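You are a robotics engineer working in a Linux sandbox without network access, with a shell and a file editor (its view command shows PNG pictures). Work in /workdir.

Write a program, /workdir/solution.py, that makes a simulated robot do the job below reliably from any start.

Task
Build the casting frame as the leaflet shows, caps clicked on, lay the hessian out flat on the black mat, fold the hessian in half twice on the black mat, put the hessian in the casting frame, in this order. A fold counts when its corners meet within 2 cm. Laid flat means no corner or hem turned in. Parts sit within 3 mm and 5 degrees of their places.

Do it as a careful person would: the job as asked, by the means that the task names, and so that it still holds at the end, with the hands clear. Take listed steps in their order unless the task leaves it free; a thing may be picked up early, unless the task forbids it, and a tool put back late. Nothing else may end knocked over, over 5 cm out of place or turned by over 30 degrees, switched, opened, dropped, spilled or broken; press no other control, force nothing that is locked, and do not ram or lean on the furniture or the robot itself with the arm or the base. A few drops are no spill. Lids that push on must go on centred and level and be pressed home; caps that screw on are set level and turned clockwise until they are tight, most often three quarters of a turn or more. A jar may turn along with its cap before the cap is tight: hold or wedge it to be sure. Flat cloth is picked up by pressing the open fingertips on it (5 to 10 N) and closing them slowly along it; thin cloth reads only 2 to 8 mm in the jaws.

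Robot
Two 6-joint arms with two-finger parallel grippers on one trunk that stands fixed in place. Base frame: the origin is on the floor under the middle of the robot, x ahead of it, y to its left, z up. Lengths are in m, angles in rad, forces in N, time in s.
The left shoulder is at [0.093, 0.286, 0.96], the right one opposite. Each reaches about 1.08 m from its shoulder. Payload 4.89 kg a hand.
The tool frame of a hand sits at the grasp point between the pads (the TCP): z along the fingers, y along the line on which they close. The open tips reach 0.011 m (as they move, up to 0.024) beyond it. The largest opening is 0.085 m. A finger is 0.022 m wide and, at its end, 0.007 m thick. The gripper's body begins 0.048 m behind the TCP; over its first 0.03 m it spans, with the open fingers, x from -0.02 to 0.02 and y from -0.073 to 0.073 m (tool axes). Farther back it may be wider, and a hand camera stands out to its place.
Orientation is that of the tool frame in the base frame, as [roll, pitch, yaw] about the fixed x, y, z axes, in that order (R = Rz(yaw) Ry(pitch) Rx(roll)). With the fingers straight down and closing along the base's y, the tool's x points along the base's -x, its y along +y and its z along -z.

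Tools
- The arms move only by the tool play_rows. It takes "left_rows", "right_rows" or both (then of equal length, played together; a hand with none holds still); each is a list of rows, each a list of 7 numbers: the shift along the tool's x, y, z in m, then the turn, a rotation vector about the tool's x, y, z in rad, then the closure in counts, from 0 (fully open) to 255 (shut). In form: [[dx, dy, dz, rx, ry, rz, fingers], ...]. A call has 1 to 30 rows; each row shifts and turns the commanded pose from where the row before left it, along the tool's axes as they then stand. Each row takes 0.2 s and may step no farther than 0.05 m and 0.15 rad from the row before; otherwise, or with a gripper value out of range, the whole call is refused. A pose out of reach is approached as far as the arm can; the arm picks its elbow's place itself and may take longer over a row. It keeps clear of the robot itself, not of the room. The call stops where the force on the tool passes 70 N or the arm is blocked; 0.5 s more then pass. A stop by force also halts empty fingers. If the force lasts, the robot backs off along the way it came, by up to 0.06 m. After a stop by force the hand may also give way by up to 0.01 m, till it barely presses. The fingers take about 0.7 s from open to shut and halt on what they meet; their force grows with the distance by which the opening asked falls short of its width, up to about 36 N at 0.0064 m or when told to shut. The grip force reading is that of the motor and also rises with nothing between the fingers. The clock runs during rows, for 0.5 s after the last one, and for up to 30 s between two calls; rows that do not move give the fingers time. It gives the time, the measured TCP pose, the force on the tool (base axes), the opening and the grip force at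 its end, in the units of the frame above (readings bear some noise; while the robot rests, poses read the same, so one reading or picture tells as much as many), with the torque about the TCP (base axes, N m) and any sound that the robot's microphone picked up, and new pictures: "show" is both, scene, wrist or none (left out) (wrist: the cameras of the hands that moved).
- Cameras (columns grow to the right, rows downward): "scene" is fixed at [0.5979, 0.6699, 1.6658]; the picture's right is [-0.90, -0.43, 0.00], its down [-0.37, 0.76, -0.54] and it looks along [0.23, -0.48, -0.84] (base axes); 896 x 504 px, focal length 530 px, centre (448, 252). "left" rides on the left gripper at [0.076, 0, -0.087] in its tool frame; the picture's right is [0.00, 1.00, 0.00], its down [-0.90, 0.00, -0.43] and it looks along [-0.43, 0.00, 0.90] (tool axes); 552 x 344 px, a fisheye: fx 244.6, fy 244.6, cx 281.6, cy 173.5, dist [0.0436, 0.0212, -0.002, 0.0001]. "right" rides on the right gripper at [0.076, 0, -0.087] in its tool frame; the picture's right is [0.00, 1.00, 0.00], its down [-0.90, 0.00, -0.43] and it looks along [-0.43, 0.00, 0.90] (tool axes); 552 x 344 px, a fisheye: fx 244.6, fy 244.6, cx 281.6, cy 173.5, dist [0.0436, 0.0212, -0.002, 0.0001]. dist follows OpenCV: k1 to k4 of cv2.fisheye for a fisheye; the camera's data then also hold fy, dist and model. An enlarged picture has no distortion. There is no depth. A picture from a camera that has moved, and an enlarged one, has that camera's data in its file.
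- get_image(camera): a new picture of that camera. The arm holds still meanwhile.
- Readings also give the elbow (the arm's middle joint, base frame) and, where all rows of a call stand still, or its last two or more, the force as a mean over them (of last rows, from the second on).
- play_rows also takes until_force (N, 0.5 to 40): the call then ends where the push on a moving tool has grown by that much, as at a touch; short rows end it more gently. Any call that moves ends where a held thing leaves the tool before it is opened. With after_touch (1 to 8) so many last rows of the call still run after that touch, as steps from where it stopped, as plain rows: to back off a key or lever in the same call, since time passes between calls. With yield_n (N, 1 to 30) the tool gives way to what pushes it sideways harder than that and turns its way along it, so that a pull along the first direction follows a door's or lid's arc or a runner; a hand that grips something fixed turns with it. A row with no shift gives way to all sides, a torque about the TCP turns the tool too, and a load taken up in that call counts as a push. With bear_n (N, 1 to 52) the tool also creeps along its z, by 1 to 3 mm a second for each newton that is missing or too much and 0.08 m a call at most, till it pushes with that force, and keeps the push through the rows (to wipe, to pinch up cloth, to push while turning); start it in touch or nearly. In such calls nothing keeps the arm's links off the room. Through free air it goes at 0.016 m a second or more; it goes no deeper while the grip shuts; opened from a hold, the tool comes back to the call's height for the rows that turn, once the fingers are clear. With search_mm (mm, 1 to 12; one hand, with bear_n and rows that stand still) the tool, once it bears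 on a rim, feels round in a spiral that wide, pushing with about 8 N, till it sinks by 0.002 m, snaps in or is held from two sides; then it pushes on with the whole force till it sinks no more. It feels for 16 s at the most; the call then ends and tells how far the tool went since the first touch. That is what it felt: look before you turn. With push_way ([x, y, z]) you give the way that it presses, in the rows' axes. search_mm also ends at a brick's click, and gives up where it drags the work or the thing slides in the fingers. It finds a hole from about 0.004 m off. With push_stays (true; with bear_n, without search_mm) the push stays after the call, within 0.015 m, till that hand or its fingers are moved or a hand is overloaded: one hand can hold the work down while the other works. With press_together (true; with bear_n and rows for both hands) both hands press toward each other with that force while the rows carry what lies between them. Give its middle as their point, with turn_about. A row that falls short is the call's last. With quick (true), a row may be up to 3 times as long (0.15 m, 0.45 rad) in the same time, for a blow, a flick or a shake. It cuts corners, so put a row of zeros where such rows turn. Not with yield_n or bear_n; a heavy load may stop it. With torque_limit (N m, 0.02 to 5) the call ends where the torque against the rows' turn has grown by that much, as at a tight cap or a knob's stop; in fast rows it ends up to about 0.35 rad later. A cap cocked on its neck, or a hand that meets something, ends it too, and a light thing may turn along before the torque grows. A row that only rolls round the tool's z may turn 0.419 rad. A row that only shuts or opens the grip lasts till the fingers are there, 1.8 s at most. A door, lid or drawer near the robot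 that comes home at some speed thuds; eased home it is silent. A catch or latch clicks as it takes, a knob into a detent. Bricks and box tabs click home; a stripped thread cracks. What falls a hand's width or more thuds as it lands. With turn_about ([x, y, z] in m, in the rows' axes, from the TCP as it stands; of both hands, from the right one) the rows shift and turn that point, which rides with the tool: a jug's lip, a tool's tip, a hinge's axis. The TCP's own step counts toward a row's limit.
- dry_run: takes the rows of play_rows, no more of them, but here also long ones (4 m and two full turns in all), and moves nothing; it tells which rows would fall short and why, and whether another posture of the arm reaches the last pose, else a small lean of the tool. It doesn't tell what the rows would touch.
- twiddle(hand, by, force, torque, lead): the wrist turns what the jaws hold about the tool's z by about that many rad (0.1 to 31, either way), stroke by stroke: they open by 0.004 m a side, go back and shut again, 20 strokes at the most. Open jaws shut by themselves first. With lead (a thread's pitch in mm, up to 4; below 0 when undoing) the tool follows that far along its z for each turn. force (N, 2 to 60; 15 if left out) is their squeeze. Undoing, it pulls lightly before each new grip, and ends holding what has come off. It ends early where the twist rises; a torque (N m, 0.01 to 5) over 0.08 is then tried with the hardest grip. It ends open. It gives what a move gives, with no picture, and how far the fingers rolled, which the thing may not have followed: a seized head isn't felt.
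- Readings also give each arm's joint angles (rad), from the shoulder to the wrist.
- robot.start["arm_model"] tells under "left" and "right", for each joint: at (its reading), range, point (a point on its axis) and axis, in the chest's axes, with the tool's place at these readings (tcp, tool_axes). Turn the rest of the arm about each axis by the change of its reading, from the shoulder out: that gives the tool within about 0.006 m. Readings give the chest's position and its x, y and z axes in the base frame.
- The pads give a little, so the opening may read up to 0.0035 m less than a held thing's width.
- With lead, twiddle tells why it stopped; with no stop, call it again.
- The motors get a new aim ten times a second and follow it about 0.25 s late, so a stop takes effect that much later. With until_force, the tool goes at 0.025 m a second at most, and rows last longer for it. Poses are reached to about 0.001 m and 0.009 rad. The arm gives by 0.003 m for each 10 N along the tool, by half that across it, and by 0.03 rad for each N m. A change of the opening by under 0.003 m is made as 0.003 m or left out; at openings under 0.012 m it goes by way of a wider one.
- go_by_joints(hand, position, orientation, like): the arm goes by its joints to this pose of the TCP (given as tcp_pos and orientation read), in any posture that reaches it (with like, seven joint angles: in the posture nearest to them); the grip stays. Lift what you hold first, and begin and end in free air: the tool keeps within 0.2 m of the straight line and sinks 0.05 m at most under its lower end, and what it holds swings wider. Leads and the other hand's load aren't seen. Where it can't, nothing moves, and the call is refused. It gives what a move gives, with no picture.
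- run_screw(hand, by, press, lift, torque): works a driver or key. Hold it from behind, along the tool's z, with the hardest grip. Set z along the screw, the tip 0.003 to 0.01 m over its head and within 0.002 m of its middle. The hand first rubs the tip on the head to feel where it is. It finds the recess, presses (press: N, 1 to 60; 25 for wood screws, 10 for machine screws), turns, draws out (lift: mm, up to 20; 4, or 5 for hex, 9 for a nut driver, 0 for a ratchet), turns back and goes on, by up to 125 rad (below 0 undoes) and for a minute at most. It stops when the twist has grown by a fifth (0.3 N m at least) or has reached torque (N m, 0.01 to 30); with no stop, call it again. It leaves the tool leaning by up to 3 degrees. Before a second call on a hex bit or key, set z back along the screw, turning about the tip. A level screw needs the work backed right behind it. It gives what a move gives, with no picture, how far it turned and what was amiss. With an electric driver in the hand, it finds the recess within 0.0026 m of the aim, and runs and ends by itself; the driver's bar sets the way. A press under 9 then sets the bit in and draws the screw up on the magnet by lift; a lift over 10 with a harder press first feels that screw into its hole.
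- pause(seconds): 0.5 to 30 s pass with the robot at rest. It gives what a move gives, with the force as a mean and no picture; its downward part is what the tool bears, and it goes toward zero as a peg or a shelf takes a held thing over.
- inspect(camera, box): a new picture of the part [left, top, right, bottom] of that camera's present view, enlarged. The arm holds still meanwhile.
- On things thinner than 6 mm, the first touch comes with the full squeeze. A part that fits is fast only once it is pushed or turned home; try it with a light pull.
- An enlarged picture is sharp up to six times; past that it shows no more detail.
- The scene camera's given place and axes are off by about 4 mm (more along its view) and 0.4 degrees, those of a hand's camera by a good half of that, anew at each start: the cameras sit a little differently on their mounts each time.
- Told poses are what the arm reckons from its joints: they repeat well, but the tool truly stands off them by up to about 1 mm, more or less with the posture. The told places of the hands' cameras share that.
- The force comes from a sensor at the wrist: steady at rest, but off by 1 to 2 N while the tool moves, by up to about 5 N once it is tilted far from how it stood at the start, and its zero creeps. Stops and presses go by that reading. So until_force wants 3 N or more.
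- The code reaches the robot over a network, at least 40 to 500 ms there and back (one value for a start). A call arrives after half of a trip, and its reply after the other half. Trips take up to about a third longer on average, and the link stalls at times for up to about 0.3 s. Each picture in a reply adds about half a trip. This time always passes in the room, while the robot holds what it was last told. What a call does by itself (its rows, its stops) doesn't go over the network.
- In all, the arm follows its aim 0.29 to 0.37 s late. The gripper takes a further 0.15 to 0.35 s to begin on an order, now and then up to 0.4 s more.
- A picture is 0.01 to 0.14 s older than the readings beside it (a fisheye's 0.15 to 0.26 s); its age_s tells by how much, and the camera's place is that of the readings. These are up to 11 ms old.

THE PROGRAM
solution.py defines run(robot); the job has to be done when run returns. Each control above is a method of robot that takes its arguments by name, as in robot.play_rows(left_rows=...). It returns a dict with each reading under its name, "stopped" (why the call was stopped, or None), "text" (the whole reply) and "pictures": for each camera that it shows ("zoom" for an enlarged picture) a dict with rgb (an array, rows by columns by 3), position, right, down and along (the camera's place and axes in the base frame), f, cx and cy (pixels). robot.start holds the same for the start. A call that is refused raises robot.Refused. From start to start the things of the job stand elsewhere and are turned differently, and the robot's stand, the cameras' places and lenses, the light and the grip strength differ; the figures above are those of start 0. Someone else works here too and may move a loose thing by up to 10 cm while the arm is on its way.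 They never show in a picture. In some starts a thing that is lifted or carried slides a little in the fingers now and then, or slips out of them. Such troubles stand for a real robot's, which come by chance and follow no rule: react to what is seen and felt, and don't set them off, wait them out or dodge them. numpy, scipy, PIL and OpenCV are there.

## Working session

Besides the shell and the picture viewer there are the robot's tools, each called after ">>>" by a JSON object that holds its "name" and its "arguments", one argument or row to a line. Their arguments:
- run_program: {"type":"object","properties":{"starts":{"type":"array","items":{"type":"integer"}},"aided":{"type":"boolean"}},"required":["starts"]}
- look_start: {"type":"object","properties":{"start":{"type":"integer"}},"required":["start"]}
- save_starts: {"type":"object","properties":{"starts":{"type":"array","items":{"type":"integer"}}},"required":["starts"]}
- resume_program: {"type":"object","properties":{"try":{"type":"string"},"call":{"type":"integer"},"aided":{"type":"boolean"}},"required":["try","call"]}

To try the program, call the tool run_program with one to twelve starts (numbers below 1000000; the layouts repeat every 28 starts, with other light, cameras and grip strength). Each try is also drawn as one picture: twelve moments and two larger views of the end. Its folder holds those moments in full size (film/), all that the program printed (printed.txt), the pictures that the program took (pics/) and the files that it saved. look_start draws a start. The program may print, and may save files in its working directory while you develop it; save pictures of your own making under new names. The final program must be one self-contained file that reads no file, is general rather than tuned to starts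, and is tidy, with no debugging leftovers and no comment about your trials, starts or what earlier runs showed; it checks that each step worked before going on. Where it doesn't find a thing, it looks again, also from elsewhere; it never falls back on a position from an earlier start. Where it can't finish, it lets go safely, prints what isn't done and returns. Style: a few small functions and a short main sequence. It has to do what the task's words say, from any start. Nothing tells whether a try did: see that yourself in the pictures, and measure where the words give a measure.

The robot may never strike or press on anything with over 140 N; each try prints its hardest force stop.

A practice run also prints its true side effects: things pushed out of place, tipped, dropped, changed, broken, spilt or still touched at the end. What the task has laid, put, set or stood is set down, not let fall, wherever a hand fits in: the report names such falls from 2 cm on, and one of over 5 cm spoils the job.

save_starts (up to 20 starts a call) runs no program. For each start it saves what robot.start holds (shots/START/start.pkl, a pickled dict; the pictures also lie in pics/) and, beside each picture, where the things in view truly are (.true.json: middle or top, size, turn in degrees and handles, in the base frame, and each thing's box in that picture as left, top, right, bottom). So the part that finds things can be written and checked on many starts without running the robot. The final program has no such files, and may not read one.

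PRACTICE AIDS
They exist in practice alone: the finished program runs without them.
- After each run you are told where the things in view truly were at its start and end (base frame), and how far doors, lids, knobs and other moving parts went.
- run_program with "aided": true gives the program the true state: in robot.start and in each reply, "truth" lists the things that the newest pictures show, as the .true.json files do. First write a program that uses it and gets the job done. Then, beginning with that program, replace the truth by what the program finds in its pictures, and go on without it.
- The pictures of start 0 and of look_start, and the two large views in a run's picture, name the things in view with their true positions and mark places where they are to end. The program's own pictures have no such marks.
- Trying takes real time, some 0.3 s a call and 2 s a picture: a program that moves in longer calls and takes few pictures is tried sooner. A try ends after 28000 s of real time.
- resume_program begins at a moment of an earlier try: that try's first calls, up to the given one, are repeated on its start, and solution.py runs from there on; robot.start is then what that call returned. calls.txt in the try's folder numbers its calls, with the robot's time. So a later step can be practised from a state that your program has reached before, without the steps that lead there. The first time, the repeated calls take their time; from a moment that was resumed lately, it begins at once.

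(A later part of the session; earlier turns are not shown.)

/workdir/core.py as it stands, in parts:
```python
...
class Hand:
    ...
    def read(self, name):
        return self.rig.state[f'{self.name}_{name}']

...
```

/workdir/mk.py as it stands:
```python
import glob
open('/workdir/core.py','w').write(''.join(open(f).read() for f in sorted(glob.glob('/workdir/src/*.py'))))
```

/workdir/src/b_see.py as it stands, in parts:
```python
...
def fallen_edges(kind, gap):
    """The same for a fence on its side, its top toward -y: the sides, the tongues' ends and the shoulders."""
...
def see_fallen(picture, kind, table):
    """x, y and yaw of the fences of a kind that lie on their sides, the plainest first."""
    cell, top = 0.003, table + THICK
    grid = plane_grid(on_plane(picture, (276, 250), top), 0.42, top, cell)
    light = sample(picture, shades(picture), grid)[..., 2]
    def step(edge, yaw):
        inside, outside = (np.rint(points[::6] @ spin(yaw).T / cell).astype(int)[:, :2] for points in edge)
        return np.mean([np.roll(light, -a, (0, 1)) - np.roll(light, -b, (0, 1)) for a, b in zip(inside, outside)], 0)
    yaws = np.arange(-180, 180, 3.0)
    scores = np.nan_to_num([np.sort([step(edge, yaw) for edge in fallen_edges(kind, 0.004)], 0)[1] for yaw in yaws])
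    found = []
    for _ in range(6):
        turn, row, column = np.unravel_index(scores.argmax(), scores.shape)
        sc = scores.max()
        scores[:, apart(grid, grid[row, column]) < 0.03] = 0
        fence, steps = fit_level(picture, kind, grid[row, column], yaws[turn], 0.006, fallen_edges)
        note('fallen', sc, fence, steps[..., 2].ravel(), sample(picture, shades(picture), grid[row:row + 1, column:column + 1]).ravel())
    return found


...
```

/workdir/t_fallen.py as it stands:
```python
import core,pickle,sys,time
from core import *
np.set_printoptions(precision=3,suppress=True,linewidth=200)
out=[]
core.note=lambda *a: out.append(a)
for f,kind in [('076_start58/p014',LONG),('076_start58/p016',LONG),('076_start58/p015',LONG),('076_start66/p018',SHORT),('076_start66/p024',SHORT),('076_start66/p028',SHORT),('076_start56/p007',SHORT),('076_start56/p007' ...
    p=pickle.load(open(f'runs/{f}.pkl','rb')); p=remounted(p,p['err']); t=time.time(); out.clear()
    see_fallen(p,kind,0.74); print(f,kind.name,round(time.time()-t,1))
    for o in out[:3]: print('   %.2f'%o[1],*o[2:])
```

```bash
cd /workdir; python3 - <<'E'
s=open('src/b_see.py').read()
s=s.replace("np.nan_to_num([np.sort([step(edge, yaw) for edge in fallen_edges(kind, 0.004)], 0)[1] for yaw in yaws])","np.array([np.sort(np.nan_to_num([step(edge, yaw) for edge in fallen_edges(kind, 0.004)]), 0)[1] for yaw in yaws])")
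open('src/b_see.py','w').write(s)
E
python3 mk.py; python3 t_fallen.py
```

```text
076_start58/p014 long fence 1.4
   0.57 [  1.147  -0.076 154.876] [0.563 0.343 0.386 0.004 0.45  0.479] [ 0.111 -0.123  5.497]
   0.50 [ 1.048  0.328 89.364] [0.539 0.073 0.329 0.4   0.293 0.353] [ 0.543 -0.361  4.387]
   0.44 [   1.216   -0.178 -178.472] [-0.003  0.067  0.286  0.455 -0.009  0.798] [-0.142 -0.297  4.35 ]
076_start58/p016 long fence 1.4
   0.51 [  1.103  -0.399 119.866] [-0.115  0.108  0.276  0.004  0.356  0.001] [-0.211 -0.29   4.394]
   0.42 [ 1.054 -0.409 97.278] [-0.003  0.063  0.715 -0.015  0.455  0.009] [ 0.079 -0.05   5.201]
   0.37 [  1.033   0.01  -87.742] [0.212 0.088 0.285 0.284 0.405 0.469] [ 0.102 -0.23   4.999]
076_start58/p015 long fence 1.4
   0.48 [  0.918   0.131 137.351] [0.05  0.402 0.256 0.185 0.338 0.343] [ 0.077 -0.046  4.298]
   0.47 [   0.878    0.077 -175.682] [-0.014  0.087 -0.298  0.687  1.259 -0.278] [ 0.081 -0.049  4.336]
   0.41 [   1.034    0.    -153.939] [-0.02   0.037  0.113  0.468 -0.022  0.376] [ 0.118 -0.251  4.95 ]
076_start66/p018 short fence 1.8
   0.80 [ 0.963  0.066 92.569] [0.532 0.75  0.851 0.663 0.779 0.476] [ 0.076 -0.187  5.534]
   0.37 [   1.266    0.595 -104.811] [ 0.058  0.047  0.245 -0.023  0.21  -0.026] [-0.512  0.226  2.664]
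   0.35 [  1.129  -0.121 130.051] [ 0.088 -0.032  0.185  0.011  0.258 -0.014] [-0.184 -0.248  4.276]
076_start66/p024 short fence 1.8
   0.88 [ 0.963  0.066 92.61 ] [0.529 0.703 0.844 0.621 0.805 0.455] [ 0.077 -0.187  5.537]
   0.36 [  1.274   0.602 -98.683] [-0.057  0.061 -0.19  -0.005  0.343 -0.018] [-0.453  0.247  2.719]
   0.35 [  1.134  -0.13  131.652] [ 0.054 -0.034  0.253  0.014  0.219  0.013] [-0.167 -0.237  4.299]
076_start66/p028 short fence 1.8
   0.99 [ 0.963  0.067 92.709] [0.699 1.026 1.259 0.737 1.164 0.549] [ 0.079 -0.182  5.541]
   0.44 [ 0.91  -0.19  36.648] [ 0.091 -0.     0.218 -0.336  0.393  0.846] [-0.206 -0.226  4.507]
   0.34 [   0.599    0.213 -125.631] [-0.005  0.048 -0.426  0.17   0.381  0.17 ] [-0.138  0.203  3.978]
076_start56/p007 short fence 1.8
   0.47 [  1.22   -0.202 -97.958] [ 0.05  -0.01   0.007 -0.392  0.022  0.706] [-0.271 -0.235  4.118]
   0.36 [  1.102  -0.126 129.901] [0.133 0.033 0.246 0.02  0.249 0.022] [-0.237 -0.228  4.271]
   0.36 [   1.301   -0.172 -157.195] [-0.039  0.028  0.02   0.051 -0.039 -0.208] [ 0.07 -0.14  4.09]
076_start56/p007 long fence 1.8
   0.43 [  1.141   0.081 -48.831] [0.008 0.091 0.253 0.279 0.279 0.282] [-0.221 -0.259  4.145]
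   0.42 [ 1.206 -0.187 93.332] [0.004 0.063 0.252 0.011 0.389 0.021] [-0.24  -0.216  4.197]
   0.41 [ 0.994 -0.006 90.271] [ 0.128  0.84   0.22  -0.115  0.369 -0.166] [ 0.055 -0.189  5.5  ]
```

```bash
cd /workdir && ls && wc -l src/*.py && cat src/a_base.py
```

```text
__pycache__
core.py
dev.py
drv_cloth.py
drv_frame.py
kin.py
lf.sh
lg.sh
lib.py
log.txt
lq.sh
m.py
mk.py
ms.py
ortho.py
outl.py
pics
runs
sh.py
shots
solution.py
src
st.py
start0
sv.py
t_fallen.py
t_lay.py
t_pinch.py
tile.py
v
x.py
  237 src/a_base.py
  152 src/b_see.py
  269 src/c_frame.py
   85 src/d_see_cloth.py
  325 src/e_cloth.py
 1068 total
"""Builds the casting frame, lays the hessian out, folds it twice and puts it in the frame.

A hand's pose is [x, y, z, yaw, lean_x, lean_y]: the TCP in m, then in degrees the turn about the
vertical and how far the fingertips lean toward +x and +y. The jaws close across the yaw's heading.
"""
import itertools
import re
from collections import namedtuple

import cv2
import numpy as np
from scipy.ndimage import gaussian_filter1d, minimum_filter1d
from scipy.optimize import least_squares
from scipy.spatial.transform import Rotation

OPEN = 0.085                    # widest opening of the jaws
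TIP = 0.0235                    # how far the nearly shut fingertips reach beyond the TCP
CAMERA = np.array([0.076, 0, -0.087])
UP = np.array([0, 0, 1.0])


class Stuck(Exception):
    """A step of the job could not be done."""


class Slipped(Exception):
    """A move with the hessian went wrong; it has to be laid out anew."""


# ---------------------------------------------------------------- geometry

def unit(vector):
    return np.asarray(vector, float) / np.linalg.norm(vector)


def heading(degrees):
    return np.array([np.cos(np.radians(degrees)), np.sin(np.radians(degrees))])


def bearing(vector):
    return np.degrees(np.arctan2(vector[1], vector[0]))


def nearest(angle, to, period=180):
    """The angle, give or take whole periods, that lies nearest to another."""
    return to + (angle - to + period / 2) % period - period / 2


def apart(a, b):
    """Level distance between points."""
    return np.linalg.norm(np.asarray(a)[..., :2] - np.asarray(b)[..., :2], axis=-1)


def spin(yaw):
    return Rotation.from_euler('z', yaw, degrees=True).as_matrix()


def pose(xy, z, yaw=0, lean=(0, 0)):
    return np.array([xy[0], xy[1], z, yaw, *lean], float)


def axes(at):
    """The tool's x, y and z at a pose, as columns."""
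    lean = Rotation.from_rotvec([at[5], -at[4], 0], degrees=True).as_matrix()
    return lean @ spin(at[3]) @ np.diag([-1.0, 1, -1])


def pose_with(position, tool, yaw):
    """The pose that has these axes, its yaw nearest to the one given."""
    lean = heading(bearing(tool[:, 2])) * np.degrees(np.arccos(np.clip(-tool[2, 2], -1, 1)))
    return np.array([*position, nearest(-bearing(axes([0, 0, 0, 0, *lean]).T @ tool[:, 0]), yaw, 360), *lean])


def shifted(at, by):
    at = np.array(at, float)
    at[:len(by)] += by
    return at


def backed(at, distance):
    return shifted(at, -distance * axes(at)[:, 2])


# ---------------------------------------------------------------- arms

class Hand:
    def __init__(self, rig, name):
        self.rig, self.name = rig, name
        self.side = 1 if name == 'left' else -1
        self.root = np.array([0.06, 0.42 * self.side, 0.96])
        self.opening = self.width if self.read('gripper_force') < 5 else 0.0
        self.mount_error = np.zeros(6)

    def read(self, name):
        return self.rig.state[f'{self.name}_{name}']

    @property
    def width(self):
        return self.read('grip_width')

    @property
    def pose(self):
        tool = Rotation.from_euler('xyz', self.read('orientation')).as_matrix()
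        joints = np.degrees(self.read('joint angles'))
        return pose_with(self.read('tcp_pos'), tool, (joints[6] - joints[0]) * self.side)

    def holds(self, width):
        return self.opening < 0.003 and abs(self.width - width) < 0.004

    def slack(self, at):
        """How much farther the arm could stretch at a pose."""
        fingers = axes(at)[:, 2]
        wrist = at[:3] - 0.242 * fingers - self.root
        swing = bearing(wrist) + self.side * np.degrees(np.arcsin(0.134 / np.hypot(*wrist[:2])))
        forearm = wrist - 0.1 * unit(np.cross(fingers, [*heading(swing + 90), 0]))
        return 0.817 - np.hypot(forearm[:2] @ heading(swing), forearm[2])

    def reachable(self, at, margin=0.008):
        """The pose, leaning outward as far as the arm needs."""
        at = np.array(at, float)
        while self.slack(at) < margin and np.hypot(*at[4:]) < 65:
            at[4:] += 0.5 * unit((at[:3] - self.root)[:2])
        return at

    def go(self, *goals, **options):
        return self.rig.move(*[{self: goal} for goal in goals], **options)

    def settle(self, at):
        """Goes to a pose and takes out what is left of the arm's error."""
        for _ in range(4):
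            self.go(at, still=1)
            error = np.abs(self.pose - at)
            if error[:3].max() < 0.0003 and error[3:].max() < 0.12:
                break

    def feel(self, to, force=4):
        """Moves gently toward a pose; tells whether something was met on the way."""
        return not self.go(to, step=0.005, until_force=force)

    def grip(self, opening, **options):
        self.go((None, opening), still=2, **options)

    def look(self, half=160, row=160):
        """An undistorted picture from the hand's camera."""
        box = [281 - half, row - half, 281 + half, row + half]
        return remounted(self.rig.robot.inspect(camera=self.name, box=box)['pictures']['zoom'], self.mount_error)


class Rig:
    def __init__(self, robot):
        self.robot, self.state, self.sounds = robot, robot.start, []
        self.left, self.right = Hand(self, 'left'), Hand(self, 'right')

    def move(self, *legs, step=0.04, turn=7.5, jaw=1.0, still=0, **options):
        """Plays legs, each {hand: pose or (pose, opening)}; tells whether they ran to their end."""
        ways = {hand: [np.r_[hand.pose, hand.opening]] for leg in legs for hand in leg}
        for leg in legs:
            changes = {}
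            for hand, way in ways.items():
                at, opening = leg[hand] if isinstance(leg.get(hand), tuple) else (leg.get(hand), None)
                goal = np.r_[way[-1][:6] if at is None else hand.reachable(at),
                             way[-1][6] if opening is None else opening]
                changes[hand] = goal - way[-1]
            count = int(np.ceil(max(max(np.linalg.norm(d[:3]) / step, np.linalg.norm(d[3:6]) / turn,
                                        abs(d[6]) / jaw, 1e-3) for d in changes.values())))
            for hand, way in ways.items():
                between = [way[-1] + changes[hand] * (i + 1) / count for i in range(count)]
                way += [np.r_[hand.reachable(at[:6], 0.004), at[6]] for at in between]
        for way in ways.values():
            way += [way[-1]] * still
        for first in range(0, len(way) - 1, 30):
            parts = {hand: way[first:first + 31] for hand, way in ways.items()}
            self.state = self.robot.play_rows(**{f'{h.name}_rows': rows(part) for h, part in parts.items()}, **options)
            self.sounds += re.findall(r'\w+', str(self.state.get('heard')))
            for hand, part in parts.items():
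                hand.opening = part[-1][6]
            if self.state['stopped'] or any('out of reach' in key for key in self.state):
                return False
        return True


def rows(way):
    return [[*map(float, axes(a).T @ (b - a)[:3]),
             *map(float, Rotation.from_matrix(axes(a).T @ axes(b)).as_rotvec()),
             int(np.clip(round((0.0853 - b[6]) / 0.000334), 0, 255))] for a, b in zip(way, way[1:])]


# ---------------------------------------------------------------- pictures

def camera_axes(picture):
    return np.array([picture['right'], picture['down'], picture['along']]).T


def remounted(picture, error):
    """The picture with its camera shifted and turned by the error of its mount."""
    frame = camera_axes(picture)
    right, down, along = (frame @ Rotation.from_rotvec(error[3:]).as_matrix()).T
    return {**picture, 'position': picture['position'] + frame @ error[:3], 'right': right, 'down': down, 'along': along}


def project(picture, points):
    local = (np.asarray(points, float) - picture['position']) @ camera_axes(picture)
    return local[..., :2] / np.maximum(local[..., 2:], 1e-3) * picture['f'] + (picture['cx'], picture['cy'])


def on_plane(picture, pixels, z):
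    """Where the pixels' rays meet a level plane."""
    flat = (np.asarray(pixels, float) - (picture['cx'], picture['cy'])) / picture['f']
    rays = np.concatenate([flat, np.ones_like(flat[..., :1])], -1) @ camera_axes(picture).T
    return picture['position'] + rays * (z - picture['position'][2]) / rays[..., 2:]


def shades(picture):
    """Per pixel the logarithms of red over green, of blue over green, and of red."""
    red, green, blue = cv2.split(np.log(cv2.GaussianBlur(picture['rgb'].astype(np.float32), (0, 0), 0.9) + 2))
    return np.dstack([red - green, blue - green, red])


def sample(picture, image, points):
    """The image's values at a two-dimensional array of points; NaN outside the picture."""
    pixels = project(picture, points).astype(np.float32)
    return cv2.remap(image, pixels, None, cv2.INTER_LINEAR, borderValue=(np.nan,) * 4)


def plane_grid(centre, half, z, cell):
    steps = np.arange(-half, half + cell / 2, cell)
    return np.dstack([*np.meshgrid(centre[0] + steps, centre[1] + steps, indexing='ij'), np.full((len(steps),) * 2, z)])


def disc(diameter):
    return cv2.getStructuringElement(cv2.MORPH_ELLIPSE, (diameter, diameter))


def blobs(mask, least=30):
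    """The outlines of a mask's patches, largest first."""
    outlines = cv2.findContours(np.uint8(mask), cv2.RETR_EXTERNAL, cv2.CHAIN_APPROX_NONE)[0]
    return [o[:, 0] for o in sorted(outlines, key=cv2.contourArea, reverse=True) if cv2.contourArea(o) > least]
```

```bash
cd /workdir && cat src/b_see.py
```

```text
# ---------------------------------------------------------------- finding the frame's parts

Fence = namedtuple('Fence', 'name length hole tongue redness contrast')     # hole: from the middle; tongue: below the top
LONG = Fence('long fence', 0.248, 0.108, 0.018, (0.2, 0.85), 0.2)
SHORT = Fence('short fence', 0.218, 0.093, 0.0, (-0.35, 0.22), 0.4)
THICK, TALL, TONGUE = 0.018, 0.036, 0.026           # a fence's section, and the length of a tongue
CAP = 0.018                                         # a cap's width and height
INLAY = np.array([0.097, 0.082])                    # half the size of the blue inlay
INLAY_TOP, BASE_TOP, PIN_TOP = 0.019, 0.018, 0.066  # above the table
Frame = namedtuple('Frame', 'centre yaw table')


def inlay_outline(picture, z):
    """The outline of the blue patch that has the inlay's size, or None."""
    rgb = cv2.GaussianBlur(picture['rgb'].astype(np.float32), (0, 0), 0.9)
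    for outline in blobs(rgb[..., 2] > rgb[..., 0], 3000) + blobs(shades(picture)[..., 1] > 0.12, 3000):
        size = sorted(cv2.minAreaRect(np.float32(on_plane(picture, outline, z)[:, :2]))[1], reverse=True)
        if np.abs(size / (2 * INLAY) - 1).max() < 0.2:
            return outline[::max(1, len(outline) // 200)]
    return None


def inlay_guess(picture, outline, z):
    centre, size, yaw = cv2.minAreaRect(np.float32(on_plane(picture, outline, z)[:, :2]))
    return np.array([*centre, z, nearest(yaw + 90 * (size[1] > size[0]), 0)])


def fit_inlay(views, guess):
    """From (picture, outline) pairs: the inlay's x, y, z and yaw, the error of the camera's mount, the misfit."""
    def misfit(p):
        local = [(on_plane(remounted(picture, p[4:]), outline, p[2]) - p[:3]) @ spin(p[3]) for picture, outline in views]
        return 1000 * np.r_[(np.abs(np.vstack(local)[:, :2]) - INLAY).max(1), p[4:7], 0.6 * p[7:]]
    best = least_squares(misfit, np.r_[guess, np.zeros(6)], loss='soft_l1', x_scale=np.r_[[1e-3] * 3, 0.1, [1e-3] * 6])
    return best.x[:4], best.x[4:], np.percentile(np.abs(best.fun), 80) / 1000


def standing_edges(kind, gap):
    """For each edge of a fence's top, points just inside and just outside it; the origin is the top's middle."""
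    run, edges = np.linspace(-1, 1, 24), []
    for sign in (1, -1):
        ring = np.array([*heading(172 * run), 0 * run]).T
        edges += [[np.c_[run * (kind.length / 2 - TONGUE), 0 * run + sign * (THICK / 2 + d), 0 * run] for d in (-gap, gap)],
                  [np.c_[0 * run + sign * (kind.length / 2 + d), run * 0.006, 0 * run - kind.tongue] for d in (-gap, gap)],
                  [ring * (0.0037 - d) + (sign * kind.hole, 0, -kind.tongue) for d in (-gap, gap)]]
    return np.array(edges)


def fallen_edges(kind, gap):
    """The same for a fence on its side, its top toward -y: the sides, the tongues' ends and the shoulders."""
    run, edges = np.linspace(-1, 1, 24), []
    tongues = TALL / 4 if kind.tongue else -TALL / 4
    for sign in (1, -1):
        edges += [[np.c_[run * (kind.length / 2 - TONGUE), 0 * run + sign * (TALL / 2 + d), 0 * run] for d in (-gap, gap)]]
        edges += [[np.c_[0 * run + sign * (end + d), y + run * 0.006, 0 * run] for d in (-gap, gap)]
                  for end, y in ((kind.length / 2, tongues), (kind.length / 2 - TONGUE, -tongues))]
    return np.array(edges)


def edge_steps(picture, image, edges, origins, turns):
    """For fences at several places: the image's mean step from outside to inside across each edge."""
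    points = origins[:, None] + edges.reshape(-1, 3) @ turns.swapaxes(1, 2)
    values = sample(picture, image, points).reshape(len(points), *edges.shape)
    return np.nan_to_num(values[:, :, 0] - values[:, :, 1]).mean(2)


def fit_fence(picture, kind, middle, turn, spread, edges=standing_edges):
    """Lays a fence on the picture's edges, starting from its upper face's middle and its axes.

    Gives the shift (m) and the turn (degrees) in those axes, which spread limits, and the steps in
    colour across the three pairs of edges.
    """
    def steps(moves, gap):
        turns = turn @ Rotation.from_rotvec(moves[:, 3:], degrees=True).as_matrix()
        return edge_steps(picture, image, edges(kind, gap), middle + moves[:, :3] @ turn.T, turns)
    image, random = shades(picture), np.random.default_rng(0)
    pixel = np.linalg.norm(middle - picture['position']) / picture['f']
    trials = random.uniform(-1, 1, (3000, 6)) * spread
    for gap in np.geomspace(0.0025, max(0.0004, 0.8 * pixel), 9):
        elite = trials[np.argsort(-np.sqrt(np.linalg.norm(steps(trials, gap), axis=-1)) @ np.tile([2, 1, 1], 2))[:40]]
        trials = elite[random.integers(20, size=500)] + 0.6 * np.subtract(*elite[random.integers(40, size=(2, 500))])
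    best = np.median(elite, 0)
    return best, steps(best[None], 0.002)[0].reshape(2, 3, 3).swapaxes(0, 1)


def fit_level(picture, kind, middle, yaw, along, edges):
    """x, y and yaw of a level fence whose upper face's middle is near a point, and the steps across its edges."""
    move, steps = fit_fence(picture, kind, middle, spin(yaw), (along, 0.006, 0, 0, 0, 3), edges)
    return np.array([*(middle + spin(yaw) @ move[:3])[:2], yaw + move[5]]), steps


def strip_kernel(length, yaw, cell):
    """Rewards a strip as wide as a fence and marks down what goes on beyond its ends."""
    along, across, _ = np.abs(plane_grid((0, 0), 0.15, 0, cell) @ spin(yaw)).transpose(2, 0, 1)
    inside = (across < 0.007) & (along < length / 2)
    beyond = (across < 0.007) & (np.abs(along - length / 2 - 0.016) < 0.009)
    return np.float32(inside / inside.sum() - 0.25 * beyond / beyond.sum())


def see_fences(picture, kind, table):
    """x, y and yaw of the fences of a kind that stand on the table."""
    cell, top = 0.002, table + TALL
    grid = plane_grid(on_plane(picture, (276, 250), top), 0.42, top, cell)
    redness, blueness, light = cv2.split(np.nan_to_num(sample(picture, shades(picture), grid)))
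    ridge = cv2.morphologyEx(light, cv2.MORPH_TOPHAT, disc(15)) > kind.contrast
    mask = np.float32(ridge & (redness > kind.redness[0]) & (redness < kind.redness[1]) & (blueness < 0.2))
    yaws = np.arange(-150, 30, 2.0)
    scores = np.array([cv2.filter2D(mask, -1, strip_kernel(kind.length, yaw, cell)) for yaw in yaws])
    found = []
    while scores.max() > 0.55:
        turn, row, column = np.unravel_index(scores.argmax(), scores.shape)
        along, across, _ = np.abs((grid - grid[row, column]) @ spin(yaws[turn])).transpose(2, 0, 1)
        scores[:, (along < 0.15) & (across < 0.017)] = 0
        fence, steps = fit_level(picture, kind, grid[row, column], yaws[turn], 0.022, standing_edges)
        sides, ends, holes = steps[..., 2]
        if min(sides.min(), ends.max(), holes.max()) > 0.22:
            found.append(fence)
    return found


def see_fallen(picture, kind, table):
    """x, y and yaw of the fences of a kind that lie on their sides, the plainest first."""
    cell, top = 0.003, table + THICK
    grid = plane_grid(on_plane(picture, (276, 250), top), 0.42, top, cell)
    light = sample(picture, shades(picture), grid)[..., 2]
    def step(edge, yaw):
        inside, outside = (np.rint(points[::6] @ spin(yaw).T / cell).astype(int)[:, :2] for points in edge)
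        return np.mean([np.roll(light, -a, (0, 1)) - np.roll(light, -b, (0, 1)) for a, b in zip(inside, outside)], 0)
    yaws = np.arange(-180, 180, 3.0)
    scores = np.array([np.sort(np.nan_to_num([step(edge, yaw) for edge in fallen_edges(kind, 0.004)]), 0)[1] for yaw in yaws])
    found = []
    for _ in range(6):
        turn, row, column = np.unravel_index(scores.argmax(), scores.shape)
        sc = scores.max()
        scores[:, apart(grid, grid[row, column]) < 0.03] = 0
        fence, steps = fit_level(picture, kind, grid[row, column], yaws[turn], 0.006, fallen_edges)
        note('fallen', sc, fence, steps[..., 2].ravel(), sample(picture, shades(picture), grid[row:row + 1, column:column + 1]).ravel())
    return found


def see_caps(picture, z):
    """The middles of the red caps, taken to lie at a height."""
    redness = shades(picture)[..., 0]
    found = []
    for outline in blobs(cv2.morphologyEx(np.uint8(redness > 0.72), cv2.MORPH_OPEN, disc(3)), 25):
        pixel, size, _ = cv2.minAreaRect(outline)
        middle = on_plane(picture, pixel, z)
        size = np.array(size) / picture['f'] * ((middle - picture['position']) @ picture['along'])
        if 0.8 * CAP < size.min() and size.max() < 1.9 * CAP and 1 < outline.min() and outline.max() < len(redness) - 2:
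            found.append(middle)
    return found
```

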